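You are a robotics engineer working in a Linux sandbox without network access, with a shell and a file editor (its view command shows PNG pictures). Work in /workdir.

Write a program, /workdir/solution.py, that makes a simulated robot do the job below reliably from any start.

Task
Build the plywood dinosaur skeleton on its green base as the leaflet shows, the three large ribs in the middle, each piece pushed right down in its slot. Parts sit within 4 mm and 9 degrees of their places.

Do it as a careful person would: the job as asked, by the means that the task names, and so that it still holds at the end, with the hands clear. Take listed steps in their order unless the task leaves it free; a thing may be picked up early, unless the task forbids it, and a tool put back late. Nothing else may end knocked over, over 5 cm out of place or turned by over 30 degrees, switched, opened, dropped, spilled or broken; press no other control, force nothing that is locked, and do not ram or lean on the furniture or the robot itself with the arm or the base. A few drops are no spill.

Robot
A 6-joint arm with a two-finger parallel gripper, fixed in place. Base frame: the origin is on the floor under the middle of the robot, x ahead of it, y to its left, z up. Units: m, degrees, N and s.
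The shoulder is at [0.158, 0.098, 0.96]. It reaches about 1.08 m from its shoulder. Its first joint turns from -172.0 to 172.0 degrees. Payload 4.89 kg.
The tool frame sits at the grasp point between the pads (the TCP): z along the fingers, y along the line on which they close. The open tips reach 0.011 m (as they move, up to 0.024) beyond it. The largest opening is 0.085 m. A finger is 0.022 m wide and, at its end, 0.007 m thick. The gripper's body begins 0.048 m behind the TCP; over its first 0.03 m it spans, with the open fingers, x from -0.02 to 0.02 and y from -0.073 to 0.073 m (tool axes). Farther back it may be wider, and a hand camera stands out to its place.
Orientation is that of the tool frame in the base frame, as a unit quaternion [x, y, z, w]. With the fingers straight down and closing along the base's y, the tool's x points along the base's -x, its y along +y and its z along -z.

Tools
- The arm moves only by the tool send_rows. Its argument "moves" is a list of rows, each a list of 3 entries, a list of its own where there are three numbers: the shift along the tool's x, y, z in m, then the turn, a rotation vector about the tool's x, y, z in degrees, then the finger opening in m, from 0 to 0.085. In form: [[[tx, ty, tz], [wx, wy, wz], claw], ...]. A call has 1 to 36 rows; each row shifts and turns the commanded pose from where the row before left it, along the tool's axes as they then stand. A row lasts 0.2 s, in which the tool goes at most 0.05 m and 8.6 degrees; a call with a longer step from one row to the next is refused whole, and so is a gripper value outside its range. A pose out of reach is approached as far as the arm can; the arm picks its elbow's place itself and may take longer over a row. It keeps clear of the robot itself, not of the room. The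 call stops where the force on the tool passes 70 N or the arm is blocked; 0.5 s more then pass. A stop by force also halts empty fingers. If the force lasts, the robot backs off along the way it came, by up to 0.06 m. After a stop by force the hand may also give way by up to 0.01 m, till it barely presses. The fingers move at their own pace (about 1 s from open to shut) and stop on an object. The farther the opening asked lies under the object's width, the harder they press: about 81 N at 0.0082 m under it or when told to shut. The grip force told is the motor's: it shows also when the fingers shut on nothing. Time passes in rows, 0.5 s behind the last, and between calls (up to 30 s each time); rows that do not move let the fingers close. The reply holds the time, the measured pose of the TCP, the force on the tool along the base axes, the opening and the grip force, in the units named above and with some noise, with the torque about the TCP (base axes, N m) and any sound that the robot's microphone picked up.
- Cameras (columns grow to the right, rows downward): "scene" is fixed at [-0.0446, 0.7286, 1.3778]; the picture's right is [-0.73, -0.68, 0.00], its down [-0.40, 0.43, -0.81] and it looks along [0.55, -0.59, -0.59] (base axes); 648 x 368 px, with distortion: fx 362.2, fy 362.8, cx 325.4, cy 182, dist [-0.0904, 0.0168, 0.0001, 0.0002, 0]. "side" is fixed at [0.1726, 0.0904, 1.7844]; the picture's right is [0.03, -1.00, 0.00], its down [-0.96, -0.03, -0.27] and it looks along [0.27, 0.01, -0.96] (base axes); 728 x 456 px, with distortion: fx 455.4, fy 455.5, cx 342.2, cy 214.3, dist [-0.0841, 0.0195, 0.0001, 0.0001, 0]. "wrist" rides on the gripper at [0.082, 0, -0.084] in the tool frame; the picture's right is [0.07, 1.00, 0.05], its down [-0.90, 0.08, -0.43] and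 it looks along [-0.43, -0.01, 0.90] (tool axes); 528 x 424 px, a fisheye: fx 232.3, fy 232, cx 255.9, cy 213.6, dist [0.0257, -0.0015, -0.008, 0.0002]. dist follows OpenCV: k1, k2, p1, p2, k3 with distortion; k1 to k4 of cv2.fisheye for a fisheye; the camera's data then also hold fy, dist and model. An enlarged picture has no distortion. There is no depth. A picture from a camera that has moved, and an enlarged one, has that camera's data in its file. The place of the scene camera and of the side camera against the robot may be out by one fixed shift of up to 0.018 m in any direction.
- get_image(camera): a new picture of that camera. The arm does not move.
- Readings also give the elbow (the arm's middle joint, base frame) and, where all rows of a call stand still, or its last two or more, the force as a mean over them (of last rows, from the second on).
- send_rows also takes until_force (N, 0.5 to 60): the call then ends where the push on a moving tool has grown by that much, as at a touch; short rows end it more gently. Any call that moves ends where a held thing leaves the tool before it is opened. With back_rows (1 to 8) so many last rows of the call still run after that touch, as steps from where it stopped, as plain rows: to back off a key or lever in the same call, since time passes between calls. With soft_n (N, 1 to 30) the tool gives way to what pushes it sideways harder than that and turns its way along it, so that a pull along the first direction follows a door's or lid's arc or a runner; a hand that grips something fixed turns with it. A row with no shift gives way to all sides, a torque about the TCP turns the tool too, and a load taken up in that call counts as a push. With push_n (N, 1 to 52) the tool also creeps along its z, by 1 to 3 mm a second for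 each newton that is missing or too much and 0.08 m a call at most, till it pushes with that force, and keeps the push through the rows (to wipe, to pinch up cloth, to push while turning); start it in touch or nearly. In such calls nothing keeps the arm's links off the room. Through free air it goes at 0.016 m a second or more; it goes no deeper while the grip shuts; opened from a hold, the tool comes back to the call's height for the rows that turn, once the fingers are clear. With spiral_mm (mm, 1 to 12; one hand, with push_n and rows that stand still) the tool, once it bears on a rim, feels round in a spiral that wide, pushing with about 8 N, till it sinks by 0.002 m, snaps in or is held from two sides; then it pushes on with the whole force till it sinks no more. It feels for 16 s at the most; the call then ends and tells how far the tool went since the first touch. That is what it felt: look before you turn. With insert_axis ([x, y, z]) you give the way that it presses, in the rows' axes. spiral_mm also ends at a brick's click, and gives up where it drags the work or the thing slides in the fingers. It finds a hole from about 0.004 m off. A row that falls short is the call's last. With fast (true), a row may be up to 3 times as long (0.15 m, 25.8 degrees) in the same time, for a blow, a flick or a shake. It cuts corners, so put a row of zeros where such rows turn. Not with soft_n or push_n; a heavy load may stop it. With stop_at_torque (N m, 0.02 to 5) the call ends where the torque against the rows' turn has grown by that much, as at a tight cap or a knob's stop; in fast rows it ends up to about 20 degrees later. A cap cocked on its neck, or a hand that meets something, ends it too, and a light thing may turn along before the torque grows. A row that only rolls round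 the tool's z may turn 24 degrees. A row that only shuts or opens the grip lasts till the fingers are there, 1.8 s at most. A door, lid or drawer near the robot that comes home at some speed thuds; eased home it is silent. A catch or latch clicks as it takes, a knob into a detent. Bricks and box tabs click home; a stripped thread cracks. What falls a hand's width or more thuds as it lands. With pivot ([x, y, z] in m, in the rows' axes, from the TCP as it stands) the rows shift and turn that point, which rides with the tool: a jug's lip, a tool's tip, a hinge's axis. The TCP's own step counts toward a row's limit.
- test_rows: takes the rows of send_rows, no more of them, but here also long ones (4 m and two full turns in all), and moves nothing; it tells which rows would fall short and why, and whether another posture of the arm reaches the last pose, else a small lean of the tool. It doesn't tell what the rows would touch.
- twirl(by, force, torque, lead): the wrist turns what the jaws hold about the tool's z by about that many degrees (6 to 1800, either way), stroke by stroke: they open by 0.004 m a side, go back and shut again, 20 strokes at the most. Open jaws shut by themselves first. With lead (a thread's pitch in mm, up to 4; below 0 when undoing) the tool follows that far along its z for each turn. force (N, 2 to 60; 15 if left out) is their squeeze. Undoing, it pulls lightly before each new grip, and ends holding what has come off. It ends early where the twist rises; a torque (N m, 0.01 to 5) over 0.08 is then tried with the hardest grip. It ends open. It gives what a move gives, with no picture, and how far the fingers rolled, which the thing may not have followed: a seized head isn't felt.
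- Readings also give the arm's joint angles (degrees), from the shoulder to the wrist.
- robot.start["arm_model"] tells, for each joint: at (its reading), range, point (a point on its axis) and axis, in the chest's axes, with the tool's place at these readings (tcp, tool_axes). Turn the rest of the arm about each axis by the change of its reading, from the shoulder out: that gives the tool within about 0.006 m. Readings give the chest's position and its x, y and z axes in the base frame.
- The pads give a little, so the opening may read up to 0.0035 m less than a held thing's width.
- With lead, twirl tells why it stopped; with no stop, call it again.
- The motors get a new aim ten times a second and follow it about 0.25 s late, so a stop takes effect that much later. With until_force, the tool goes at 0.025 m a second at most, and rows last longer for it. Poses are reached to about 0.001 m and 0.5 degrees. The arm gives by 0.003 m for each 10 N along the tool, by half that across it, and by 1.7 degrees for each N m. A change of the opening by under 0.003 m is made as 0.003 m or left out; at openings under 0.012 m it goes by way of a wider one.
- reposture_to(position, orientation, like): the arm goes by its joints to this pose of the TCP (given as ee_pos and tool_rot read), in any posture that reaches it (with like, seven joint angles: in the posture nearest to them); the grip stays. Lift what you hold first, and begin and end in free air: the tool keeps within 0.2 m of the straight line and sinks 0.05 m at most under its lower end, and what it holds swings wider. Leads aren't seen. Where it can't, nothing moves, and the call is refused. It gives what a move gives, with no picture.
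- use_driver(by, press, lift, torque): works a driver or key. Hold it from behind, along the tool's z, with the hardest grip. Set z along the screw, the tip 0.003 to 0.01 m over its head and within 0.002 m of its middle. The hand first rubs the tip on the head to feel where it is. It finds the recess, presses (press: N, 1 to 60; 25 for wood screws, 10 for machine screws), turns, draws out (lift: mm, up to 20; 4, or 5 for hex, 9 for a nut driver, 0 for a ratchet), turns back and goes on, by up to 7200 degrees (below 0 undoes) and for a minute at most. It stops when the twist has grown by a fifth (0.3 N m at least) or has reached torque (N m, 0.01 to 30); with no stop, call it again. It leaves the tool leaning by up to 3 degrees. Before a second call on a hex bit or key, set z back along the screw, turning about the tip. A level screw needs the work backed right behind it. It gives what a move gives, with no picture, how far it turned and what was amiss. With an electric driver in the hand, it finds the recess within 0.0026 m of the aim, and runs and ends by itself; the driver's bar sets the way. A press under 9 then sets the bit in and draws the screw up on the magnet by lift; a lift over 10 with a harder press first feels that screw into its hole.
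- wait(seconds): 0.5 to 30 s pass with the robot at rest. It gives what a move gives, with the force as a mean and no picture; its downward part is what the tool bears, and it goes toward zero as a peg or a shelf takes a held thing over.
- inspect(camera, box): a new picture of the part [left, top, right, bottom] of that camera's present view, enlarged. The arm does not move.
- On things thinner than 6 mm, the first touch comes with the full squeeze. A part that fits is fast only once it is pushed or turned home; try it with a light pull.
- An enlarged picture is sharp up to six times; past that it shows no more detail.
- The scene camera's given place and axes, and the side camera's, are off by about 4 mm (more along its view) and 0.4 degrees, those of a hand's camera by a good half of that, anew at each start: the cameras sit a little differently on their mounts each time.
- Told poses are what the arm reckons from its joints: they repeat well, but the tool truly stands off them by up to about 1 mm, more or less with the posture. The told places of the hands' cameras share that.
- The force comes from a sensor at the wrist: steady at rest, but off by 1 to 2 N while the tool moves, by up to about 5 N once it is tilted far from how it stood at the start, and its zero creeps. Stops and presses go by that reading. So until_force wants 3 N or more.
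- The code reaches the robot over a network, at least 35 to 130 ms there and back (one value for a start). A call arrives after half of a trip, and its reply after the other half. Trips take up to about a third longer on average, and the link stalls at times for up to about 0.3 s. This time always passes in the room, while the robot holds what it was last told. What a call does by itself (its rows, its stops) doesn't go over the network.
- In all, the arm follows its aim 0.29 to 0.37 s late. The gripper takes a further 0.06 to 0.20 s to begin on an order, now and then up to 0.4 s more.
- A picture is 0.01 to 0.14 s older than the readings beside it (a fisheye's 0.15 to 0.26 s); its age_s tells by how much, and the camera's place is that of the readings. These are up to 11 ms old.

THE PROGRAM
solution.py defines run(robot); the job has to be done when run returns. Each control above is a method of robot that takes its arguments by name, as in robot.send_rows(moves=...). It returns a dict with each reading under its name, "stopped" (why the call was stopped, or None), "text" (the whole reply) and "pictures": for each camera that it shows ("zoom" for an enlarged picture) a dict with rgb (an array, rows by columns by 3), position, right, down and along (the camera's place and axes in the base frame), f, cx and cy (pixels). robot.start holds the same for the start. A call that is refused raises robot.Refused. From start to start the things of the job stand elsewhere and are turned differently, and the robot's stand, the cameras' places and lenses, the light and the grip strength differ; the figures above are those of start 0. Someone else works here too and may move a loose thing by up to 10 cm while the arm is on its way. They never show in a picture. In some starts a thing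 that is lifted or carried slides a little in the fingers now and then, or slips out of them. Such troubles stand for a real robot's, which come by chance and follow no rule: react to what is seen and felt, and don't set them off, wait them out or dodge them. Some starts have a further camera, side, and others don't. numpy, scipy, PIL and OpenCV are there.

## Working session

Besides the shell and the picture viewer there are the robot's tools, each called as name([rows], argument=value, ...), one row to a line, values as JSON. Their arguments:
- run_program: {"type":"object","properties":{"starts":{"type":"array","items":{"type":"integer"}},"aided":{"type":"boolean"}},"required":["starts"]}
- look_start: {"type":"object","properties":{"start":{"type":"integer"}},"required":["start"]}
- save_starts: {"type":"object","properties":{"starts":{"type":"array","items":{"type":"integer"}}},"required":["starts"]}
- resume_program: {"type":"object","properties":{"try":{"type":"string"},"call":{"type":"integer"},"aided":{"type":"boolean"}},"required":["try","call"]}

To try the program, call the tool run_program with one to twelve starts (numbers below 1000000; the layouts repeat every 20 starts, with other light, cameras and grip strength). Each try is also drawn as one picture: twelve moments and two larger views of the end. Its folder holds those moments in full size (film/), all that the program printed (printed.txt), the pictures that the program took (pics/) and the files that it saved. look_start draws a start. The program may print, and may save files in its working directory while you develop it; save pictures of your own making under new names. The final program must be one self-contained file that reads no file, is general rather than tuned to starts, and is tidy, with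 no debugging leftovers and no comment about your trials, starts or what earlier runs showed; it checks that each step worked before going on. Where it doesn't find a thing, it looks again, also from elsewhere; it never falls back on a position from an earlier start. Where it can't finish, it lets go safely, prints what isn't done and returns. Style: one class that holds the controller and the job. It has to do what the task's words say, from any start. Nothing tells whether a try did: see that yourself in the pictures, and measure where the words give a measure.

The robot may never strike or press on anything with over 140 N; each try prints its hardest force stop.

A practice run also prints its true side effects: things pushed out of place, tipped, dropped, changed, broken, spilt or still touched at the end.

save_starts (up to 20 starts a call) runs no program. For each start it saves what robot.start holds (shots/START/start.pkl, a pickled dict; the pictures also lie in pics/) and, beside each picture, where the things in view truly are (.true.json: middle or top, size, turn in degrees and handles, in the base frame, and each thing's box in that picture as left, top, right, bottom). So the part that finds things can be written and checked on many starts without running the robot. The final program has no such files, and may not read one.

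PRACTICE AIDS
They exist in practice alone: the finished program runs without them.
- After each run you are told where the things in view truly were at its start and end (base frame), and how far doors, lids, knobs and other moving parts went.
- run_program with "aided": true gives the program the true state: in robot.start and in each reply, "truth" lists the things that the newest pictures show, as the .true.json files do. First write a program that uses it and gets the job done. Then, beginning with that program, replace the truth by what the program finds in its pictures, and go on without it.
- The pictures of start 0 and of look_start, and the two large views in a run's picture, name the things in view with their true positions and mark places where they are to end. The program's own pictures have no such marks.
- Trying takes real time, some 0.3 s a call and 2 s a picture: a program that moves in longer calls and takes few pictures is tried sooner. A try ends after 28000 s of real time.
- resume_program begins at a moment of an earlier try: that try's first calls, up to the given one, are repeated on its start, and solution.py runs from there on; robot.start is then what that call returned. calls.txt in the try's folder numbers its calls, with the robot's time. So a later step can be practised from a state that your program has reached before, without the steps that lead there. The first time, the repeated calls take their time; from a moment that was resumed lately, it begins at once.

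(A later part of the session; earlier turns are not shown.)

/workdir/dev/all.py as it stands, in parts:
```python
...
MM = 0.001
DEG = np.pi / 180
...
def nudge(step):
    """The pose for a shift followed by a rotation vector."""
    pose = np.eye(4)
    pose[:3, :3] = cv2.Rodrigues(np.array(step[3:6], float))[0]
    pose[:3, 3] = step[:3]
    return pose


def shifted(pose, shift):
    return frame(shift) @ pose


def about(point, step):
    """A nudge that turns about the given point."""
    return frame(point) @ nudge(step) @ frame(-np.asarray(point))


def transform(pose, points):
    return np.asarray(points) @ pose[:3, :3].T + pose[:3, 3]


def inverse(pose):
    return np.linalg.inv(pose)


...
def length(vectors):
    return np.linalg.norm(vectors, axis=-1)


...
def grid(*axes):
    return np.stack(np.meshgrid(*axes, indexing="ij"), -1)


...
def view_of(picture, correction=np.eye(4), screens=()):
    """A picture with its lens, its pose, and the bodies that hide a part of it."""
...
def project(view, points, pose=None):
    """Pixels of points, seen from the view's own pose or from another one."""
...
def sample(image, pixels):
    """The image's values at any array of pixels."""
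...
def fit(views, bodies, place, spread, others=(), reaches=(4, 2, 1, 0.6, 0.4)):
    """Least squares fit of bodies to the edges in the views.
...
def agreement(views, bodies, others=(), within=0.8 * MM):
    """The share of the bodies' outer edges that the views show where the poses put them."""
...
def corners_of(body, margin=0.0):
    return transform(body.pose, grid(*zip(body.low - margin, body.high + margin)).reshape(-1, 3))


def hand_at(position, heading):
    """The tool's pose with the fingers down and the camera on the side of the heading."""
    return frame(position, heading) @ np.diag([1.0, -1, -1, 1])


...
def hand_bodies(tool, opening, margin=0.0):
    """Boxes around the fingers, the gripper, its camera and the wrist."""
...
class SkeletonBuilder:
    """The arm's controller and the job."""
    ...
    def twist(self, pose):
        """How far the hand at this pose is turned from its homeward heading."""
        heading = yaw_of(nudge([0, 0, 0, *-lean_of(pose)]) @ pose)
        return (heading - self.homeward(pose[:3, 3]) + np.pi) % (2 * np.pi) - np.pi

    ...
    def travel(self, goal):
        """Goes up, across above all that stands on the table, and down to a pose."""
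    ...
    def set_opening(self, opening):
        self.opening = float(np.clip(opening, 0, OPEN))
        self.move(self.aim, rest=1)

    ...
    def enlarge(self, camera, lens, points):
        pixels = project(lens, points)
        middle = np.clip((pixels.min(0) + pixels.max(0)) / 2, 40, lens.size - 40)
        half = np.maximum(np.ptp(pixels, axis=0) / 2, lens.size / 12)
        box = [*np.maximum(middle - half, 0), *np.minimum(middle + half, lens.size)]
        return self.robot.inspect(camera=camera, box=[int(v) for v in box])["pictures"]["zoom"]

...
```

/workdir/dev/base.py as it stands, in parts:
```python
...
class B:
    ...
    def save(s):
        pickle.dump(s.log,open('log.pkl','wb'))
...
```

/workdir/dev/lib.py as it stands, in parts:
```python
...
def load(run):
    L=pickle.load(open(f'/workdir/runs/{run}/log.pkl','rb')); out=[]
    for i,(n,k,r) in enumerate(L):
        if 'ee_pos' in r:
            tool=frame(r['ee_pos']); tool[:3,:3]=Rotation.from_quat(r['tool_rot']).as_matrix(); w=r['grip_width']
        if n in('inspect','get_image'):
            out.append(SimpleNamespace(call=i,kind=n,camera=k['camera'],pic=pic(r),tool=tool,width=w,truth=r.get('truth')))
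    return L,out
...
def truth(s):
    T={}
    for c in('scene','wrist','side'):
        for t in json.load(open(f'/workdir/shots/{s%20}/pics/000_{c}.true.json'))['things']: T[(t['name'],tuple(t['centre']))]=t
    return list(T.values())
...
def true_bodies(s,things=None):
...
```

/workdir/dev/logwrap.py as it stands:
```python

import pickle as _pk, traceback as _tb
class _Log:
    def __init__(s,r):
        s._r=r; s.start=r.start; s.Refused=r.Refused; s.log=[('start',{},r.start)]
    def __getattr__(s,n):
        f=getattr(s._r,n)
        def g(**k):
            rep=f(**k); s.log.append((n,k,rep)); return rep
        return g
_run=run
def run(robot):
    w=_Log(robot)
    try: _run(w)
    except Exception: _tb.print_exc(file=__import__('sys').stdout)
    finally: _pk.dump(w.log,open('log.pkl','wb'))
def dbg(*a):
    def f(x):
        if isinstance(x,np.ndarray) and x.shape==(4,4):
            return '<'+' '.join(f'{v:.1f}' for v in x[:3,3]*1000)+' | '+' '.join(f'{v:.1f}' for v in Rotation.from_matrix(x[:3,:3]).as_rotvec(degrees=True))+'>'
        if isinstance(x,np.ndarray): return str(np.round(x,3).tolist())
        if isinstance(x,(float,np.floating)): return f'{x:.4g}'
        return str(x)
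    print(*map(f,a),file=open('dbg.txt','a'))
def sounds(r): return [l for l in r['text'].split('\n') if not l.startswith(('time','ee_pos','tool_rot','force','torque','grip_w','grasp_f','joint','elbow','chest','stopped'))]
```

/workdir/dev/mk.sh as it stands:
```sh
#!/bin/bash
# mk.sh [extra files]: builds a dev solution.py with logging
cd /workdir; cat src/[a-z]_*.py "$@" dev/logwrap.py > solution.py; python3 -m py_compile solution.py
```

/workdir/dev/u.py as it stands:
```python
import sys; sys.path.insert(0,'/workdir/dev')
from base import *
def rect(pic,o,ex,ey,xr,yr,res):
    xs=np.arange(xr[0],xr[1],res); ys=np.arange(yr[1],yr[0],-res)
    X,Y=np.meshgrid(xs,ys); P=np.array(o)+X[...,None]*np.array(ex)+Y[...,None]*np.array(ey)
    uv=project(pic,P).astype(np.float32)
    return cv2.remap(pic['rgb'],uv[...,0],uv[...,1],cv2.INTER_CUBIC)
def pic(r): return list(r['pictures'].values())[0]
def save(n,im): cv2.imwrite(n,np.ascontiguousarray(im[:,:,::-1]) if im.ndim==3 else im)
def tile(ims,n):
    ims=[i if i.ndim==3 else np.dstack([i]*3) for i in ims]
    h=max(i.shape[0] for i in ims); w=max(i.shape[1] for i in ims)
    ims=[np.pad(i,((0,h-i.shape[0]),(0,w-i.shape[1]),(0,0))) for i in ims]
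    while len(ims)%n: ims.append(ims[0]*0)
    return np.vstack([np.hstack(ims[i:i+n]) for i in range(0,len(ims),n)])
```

```bash
cd /workdir/dev && cat >> lib.py <<'E'
def union(obs,s=None):
    T={}
    for t in [t for o in obs for t in o.truth or []]+(truth(s) if s is not None else []):
        if not any(u['name']==t['name'] and length(np.subtract(u['centre'],t['centre']))<0.01 for u in T.values()): T[len(T)]=t
    return list(T.values())
E
sed -i 's/B=true_bodies(s);/B=true_bodies(s,union(d.obs,s));/' t10.py && python3 t10.py 2>&1 | cut -c1-220 | tail -15
```

```text
0 face 0.27/0.32/0.39 g0.08 holder -0.03/-0.01/0.22 g-0.02 green -0.03/-0.01/0.03 g0.44 paper 0.06 g0.00 table -0.26 g0.05 finger -0.04 g-0.02 [0.05 0.06 0.06 0.05]
1 face 0.24/0.29/0.36 g0.06 holder -0.05/-0.03/0.17 g-0.03 green -0.08/-0.07/-0.03 g0.35 paper 0.00 g0.00 table -0.18 g-0.03 finger -0.08 g0.01 [0. 0. 0. 0.]
2 face 0.25/0.30/0.35 g0.08 holder -0.02/0.01/0.21 g0.01 green 0.03/0.05/0.09 g0.47 paper 0.08 g0.03 table -0.12 g-0.00 finger -0.06 g0.01 [0.08 0.08 0.08 0.01]
3 face 0.17/0.22/0.29 g0.12 holder -0.12/-0.10/0.12 g0.04 green -0.11/-0.10/-0.07 g0.46 paper 0.00 g0.00 table -0.23 g0.07 finger -0.18 g0.04 [0.   0.   0.01 0.  ]
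4 face 0.26/0.31/0.38 g0.11 holder -0.04/-0.01/0.20 g-0.00 green -0.05/-0.03/0.02 g0.39 paper 0.07 g0.01 table -0.18 g-0.06 finger -0.12 g0.02 [-0.    0.07  0.07  0.07]
5 face 0.12/0.17/0.23 g0.11 holder -0.20/-0.17/0.04 g0.03 green -0.25/-0.23/-0.09 g0.46 paper -0.06 g0.05 table -0.24 g0.02 finger -0.21 g0.01 [-0.06 -0.06 -0.06 -0.06]
6 face 0.23/0.28/0.34 g0.10 holder -0.06/-0.03/0.18 g0.02 green -0.11/-0.09/-0.04 g0.36 paper 0.06 g0.04 table -0.11 g0.04 finger -0.10 g0.01 [0.01 0.06 0.06 0.06]
7 face 0.11/0.17/0.25 g0.10 holder -0.18/-0.15/0.04 g0.01 green -0.15/-0.13/-0.08 g0.44 paper -0.02 g0.01 table -0.25 g0.09 finger -0.17 g-0.01 [-0.02 -0.02 -0.02 -0.02]
8 face 0.23/0.28/0.36 g0.10 holder -0.08/-0.05/0.17 g0.04 green -0.07/-0.06/0.00 g0.50 paper 0.04 g0.05 table -0.12 g-0.00 finger -0.15 g0.01 [0.04 0.04 0.05 0.04]
9 face 0.22/0.27/0.35 g0.10 holder -0.11/-0.09/0.18 g0.00 green -0.17/-0.15/-0.09 g0.42 paper 0.01 g0.02 table -0.31 g0.04 finger -0.14 g0.00 [0.01 0.01 0.01 0.01]
10 face 0.14/0.20/0.27 g0.04 holder -0.10/-0.08/0.10 g-0.04 green -0.17/-0.16/-0.13 g0.39 paper -0.01 g-0.02 table -0.23 g-0.09 finger -0.12 g-0.03 [-0.01 -0.01 -0.   -0.01]
11 face 0.19/0.23/0.27 g0.10 holder -0.09/-0.06/0.16 g0.05 green -0.07/-0.05/-0.02 g0.52 paper 0.02 g0.05 table -0.20 g0.10 finger -0.09 g0.04 [0.02 0.03 0.03 0.02]
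12 face 0.04/0.10/0.17 g0.11 holder -0.25/-0.22/-0.03 g0.03 green -0.33/-0.31/-0.27 g0.48 paper -0.13 g0.05 table -0.38 g0.02 finger -0.27 g0.03 [-0.13 -0.13 -0.1  -0.11]
13 face 0.19/0.25/0.31 g0.05 holder -0.14/-0.12/0.11 g-0.03 green -0.21/-0.19/-0.13 g0.46 paper -0.01 g-0.01 table -0.26 g-0.00 finger -0.14 g0.01 [-0.01 -0.01 -0.01 -0.01]
```

```bash
cd /workdir/dev
cat > t11.py <<'E'
from lib import *
L=pickle.load(open('../runs/007_start0/log.pkl','rb')); print({k:np.round(v,3).tolist() for k,v in L[0][-1]['arm_model'].items() if k!='names'})
ims=[]
for run,j in (('012_start1',4),('013_start11',4),('013_start13',2)):
    L,out=load(run); s=int(run.split('start')[1])
    o=[o for o in out if o.camera=='scene' and o.kind=='inspect'][j]
    v=view_of(o.pic); B=[b for b in true_bodies(s,union([o])) if b.kind in('skeleton base','small leg frame','large leg frame','backbone')]
    x=fit([v],B,lambda x:([b.pose for b in B],[v.pose@nudge(x)]),[.01,.01,.01,.005,.005,.005],reaches=(25,20,15,10,6,4,2,1,1)); v.pose=v.pose@nudge(x)
    print(agreement([v],B))
    im=(255*(np.clip(v.rgb,0,255)/255)**0.6).astype(np.uint8).copy()
    for b in hand_bodies(o.tool,o.width):
        for p,q in zip(project(v,transform(b.pose,b.starts)),project(v,transform(b.pose,b.ends))): cv2.line(im,tuple((p*4).astype(int)),tuple((q*4).astype(int)),(255,255,0),1,cv2.LINE_AA,2)
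    ims.append(im)
save('a.png',tile(ims,3))
E
python3 t11.py
```

```text
Traceback (most recent call last):
  File "/workdir/dev/t11.py", line 2, in <module>
    L=pickle.load(open('../runs/007_start0/log.pkl','rb')); print({k:np.round(v,3).tolist() for k,v in L[0][-1]['arm_model'].items() if k!='names'})
                                                                                                       ~~~~~~~~^^^^^^^^^^^^^
KeyError: 'arm_model'
```

View /workdir/dev/a.png

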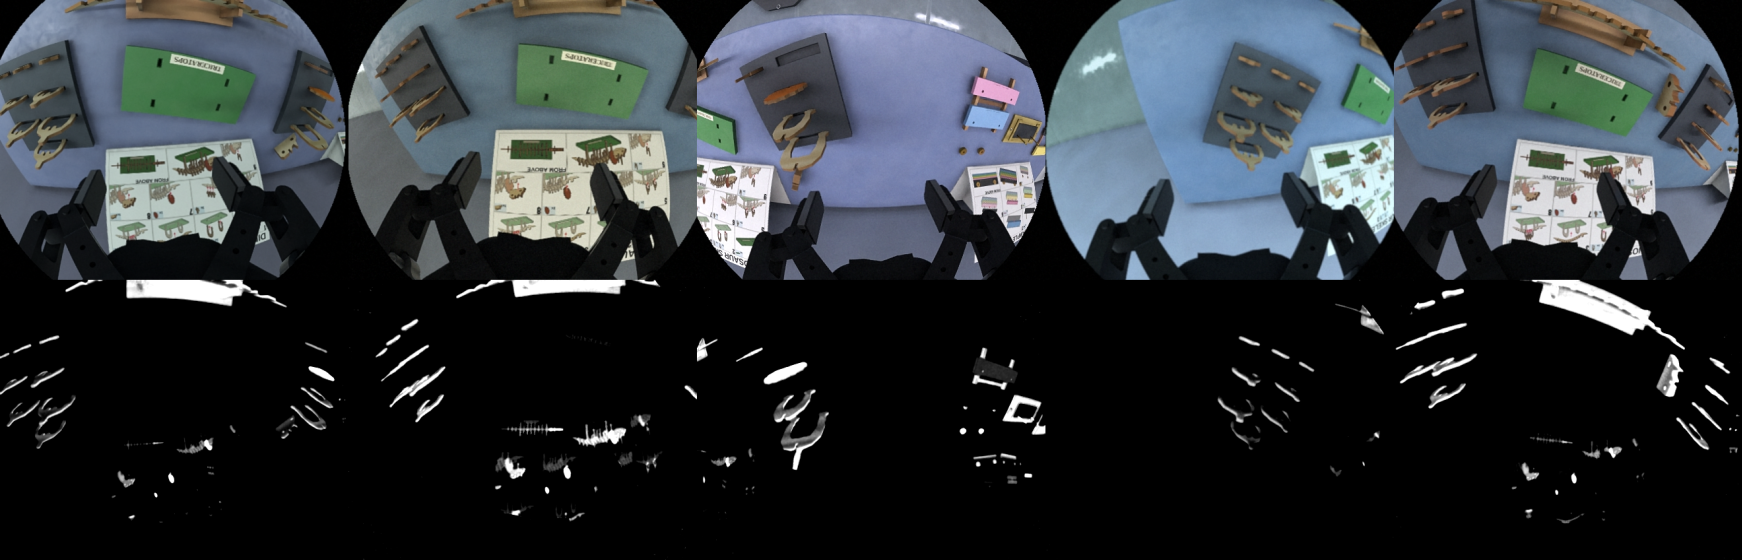

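```bash
cd /workdir && cat > dev/x1.py <<'E'
def run(robot):
    b=SkeletonBuilder(robot); sc=view_of(robot.start['pictures']['scene'])
    dbg({k:np.round(v,3).tolist() for k,v in robot.start['arm_model'].items() if k in('point','axis','tcp','range')})
    place=np.array([0.27,0.39,0.98]); h=np.arctan2(sc.pose[1,2],sc.pose[0,2])
    lean=sc.pose[:3,0]*-35*DEG
    for turn,op in ((90,0.0),(180,0.0),(180,0.05),(180,0.085)):
        b.opening=op
        dbg(b.travel(about(place,[0,0,0,*lean])@hand_at(place,h+turn*DEG)),b.twist(b.tool)/DEG,b.reading['joint angles']); b.set_opening(op)
        b.enlarge('scene',sc,transform(b.tool,grid([-.1,.1],[-.1,.1],[-0.27,0.02]).reshape(-1,3)))
    for rows in ([[[0,0,0.01],[0,0,0],0.08]],[[[0,0,0.01],[0,0,0],0.08],[[0,0,-1.5],[0,0,0],0.08]],[[[0,0,0],[0,0,170],0.08]]*2):
        r=robot.test_rows(moves=rows); dbg({k:v for k,v in r.items() if k not in('truth',)})
E
dev/mk.sh dev/x1.py; rm dev/a.png
```

```text
(no output)
```

run_program(starts=[0], aided=true)

```text
start 0: the program ran to its end; ended at 26 s after 15 calls; force stops 0; side effects: none; picture: runs/014_start0/film.png
truly, at the start (base frame, m): small leg frame middle [0.291, 0.475, 0.796], turned 118.0 degrees; large leg frame middle [0.341, 0.502, 0.801], turned 118.0 degrees; large rib middle [0.677, -0.018, 0.79], turned 130.0 degrees; large rib middle [0.736, -0.089, 0.79], turned 130.0 degrees; large rib middle [0.751, -0.017, 0.79], turned 130.0 degrees; small rib middle [0.633, -0.055, 0.78], turned 130.0 degrees; small rib middle [0.692, -0.125, 0.78], turned 130.0 degrees; tail bone middle [0.578, -0.078, 0.764], turned 130.0 degrees; tail bone middle [0.618, -0.127, 0.764], turned 130.0 degrees; tail bone middle [0.659, -0.175, 0.764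], turned 130.0 degrees; neck frill middle [0.24, 0.448, 0.782], turned 118.0 degrees; horn piece middle [0.218, 0.368, 0.771], turned 118.0 degrees; dinosaur skull middle [0.437, 0.553, 0.76], turned -90.0 degrees; dinosaur backbone middle [0.359, 0.172, 0.786], turned -53.0 degrees; rib holder middle [0.684, -0.072, 0.745], turned -50.0 degrees
truly, at the end (base frame, m): small leg frame middle [0.291, 0.475, 0.796], turned 118.0 degrees; large leg frame middle [0.341, 0.502, 0.801], turned 118.0 degrees; large rib middle [0.677, -0.018, 0.79], turned 130.0 degrees; large rib middle [0.736, -0.089, 0.79], turned 130.0 degrees; large rib middle [0.751, -0.017, 0.79], turned 130.0 degrees; small rib middle [0.633, -0.055, 0.78], turned 130.0 degrees; small rib middle [0.692, -0.125, 0.78], turned 130.0 degrees; tail bone middle [0.578, -0.078, 0.764], turned 130.0 degrees; tail bone middle [0.618, -0.127, 0.764], turned 130.0 degrees; tail bone middle [0.659, -0.175, 0.764], turned 130.0 degrees; neck frill middle [0.24, 0.448, 0.782], turned 118.0 degrees; horn piece middle [0.218, 0.368, 0.771], turned 118.0 degrees; dinosaur skull middle [0.437, 0.553, 0.76], turned -90.0 degrees; dinosaur backbone middle [0.359, 0.172, 0.786], turned -53.0 degrees; leg holder middle [0.266, 0.461, 0.745], turned -62.0 degrees; backbone holder middle [0.358, 0.173, 0.777], turned -53.0 degrees
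```

```bash
cd /workdir/dev && cut -c1-900 ../runs/014_start0/dbg.txt; cat > t11.py <<'E'
from lib import *
L,out=load('014_start0'); ims=[]
for o,ax,xr in zip(out,(0,1,1,1),((-80,125),(-90,90),(-90,90),(-90,90))):
    v=view_of(o.pic); v.pose=shifted(v.pose,[0.0034,-0.015,-0.005]); z=2.2
    g=grid(np.arange(-330,35,1/z),np.arange(*xr,1/z)); P=np.zeros(g.shape[:2]+(3,)); P[...,2]=g[...,0]; P[...,ax]=g[...,1]
    im=(255*(np.clip(sample(v.rgb,project(v,transform(o.tool,P*MM))),0,255)/255)**0.6).astype(np.uint8).copy()
    for b in hand_bodies(o.tool,o.width):
        c=transform(inverse(o.tool),corners_of(b))[:,[ax,2]]/MM; q=((c-[xr[0],-330])*z).astype(int)
        cv2.rectangle(im,tuple(q.min(0)),tuple(q.max(0)),(255,255,0),1)
    ims.append(im)
save('a.png',np.hstack(ims))
E
python3 t11.py
```

```text
{'range': [[-170.0, 170.0], [-95.0, 112.0], [0.0, 0.0], [2.0, 164.0], [-66.0, 273.0], [-170.0, 170.0], [-175.0, 175.0]], 'point': [[0.06, 0.0, 0.0], [0.158, 0.098, 0.0], [0.158, 0.098, 0.0], [0.129, -0.059, 0.415], [0.402, -0.333, 0.35], [0.492, -0.243, 0.35], [0.563, -0.313, 0.25]], 'axis': [[0.0, 0.0, 1.0], [0.707, 0.707, 0.0], [0.0, 0.0, 0.0], [0.707, 0.707, 0.0], [-0.707, -0.707, 0.0], [-0.707, 0.707, 0.0], [-0.0, 0.0, -1.0]], 'tcp': [0.563, -0.313, 0.107]}
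False 154.6 [8.6, -14.3, 0.0, 124.7, 94.3, 66.1, -175.2]
True -91.19 [24.7, -6.4, 0.0, 124.0, 105.2, 56.9, 68.0]
True -91.19 [24.7, -6.4, 0.0, 124.0, 105.2, 56.9, 68.0]
True -91.19 [24.7, -6.4, 0.0, 124.0, 105.2, 56.9, 68.0]
{'stopped': None, 'text': 'every row is in reach', 'every row is in reach': '', 'pictures': {}}
{'stopped': None, 'text': 'would fall short: row 2 (row 2: joint 3 at its end (1 is at the shoulder); short by 0.953 m and 0.0 degrees; no clear posture reaches the last pose from here)', 'would fall short': 'row 2 (row 2: joint 3 at its end (1 is at the shoulder); short by 0.953 m and 0.0 degrees; no clear posture reaches the last pose from here)', 'pictures': {}}
{'stopped': None, 'text': 'would fall short: row 1, 2 (row 1: joint 6 at its end (1 is at the shoulder); short by 0.002 m and 62.0 degrees; another posture of the arm reaches the last pose)', 'would fall short': 'row 1, 2 (row 1: joint 6 at its end (1 is at the shoulder); short by 0.002 m and 62.0 degrees; another posture of the arm reaches the last pose)', 'pictures': {}}
```

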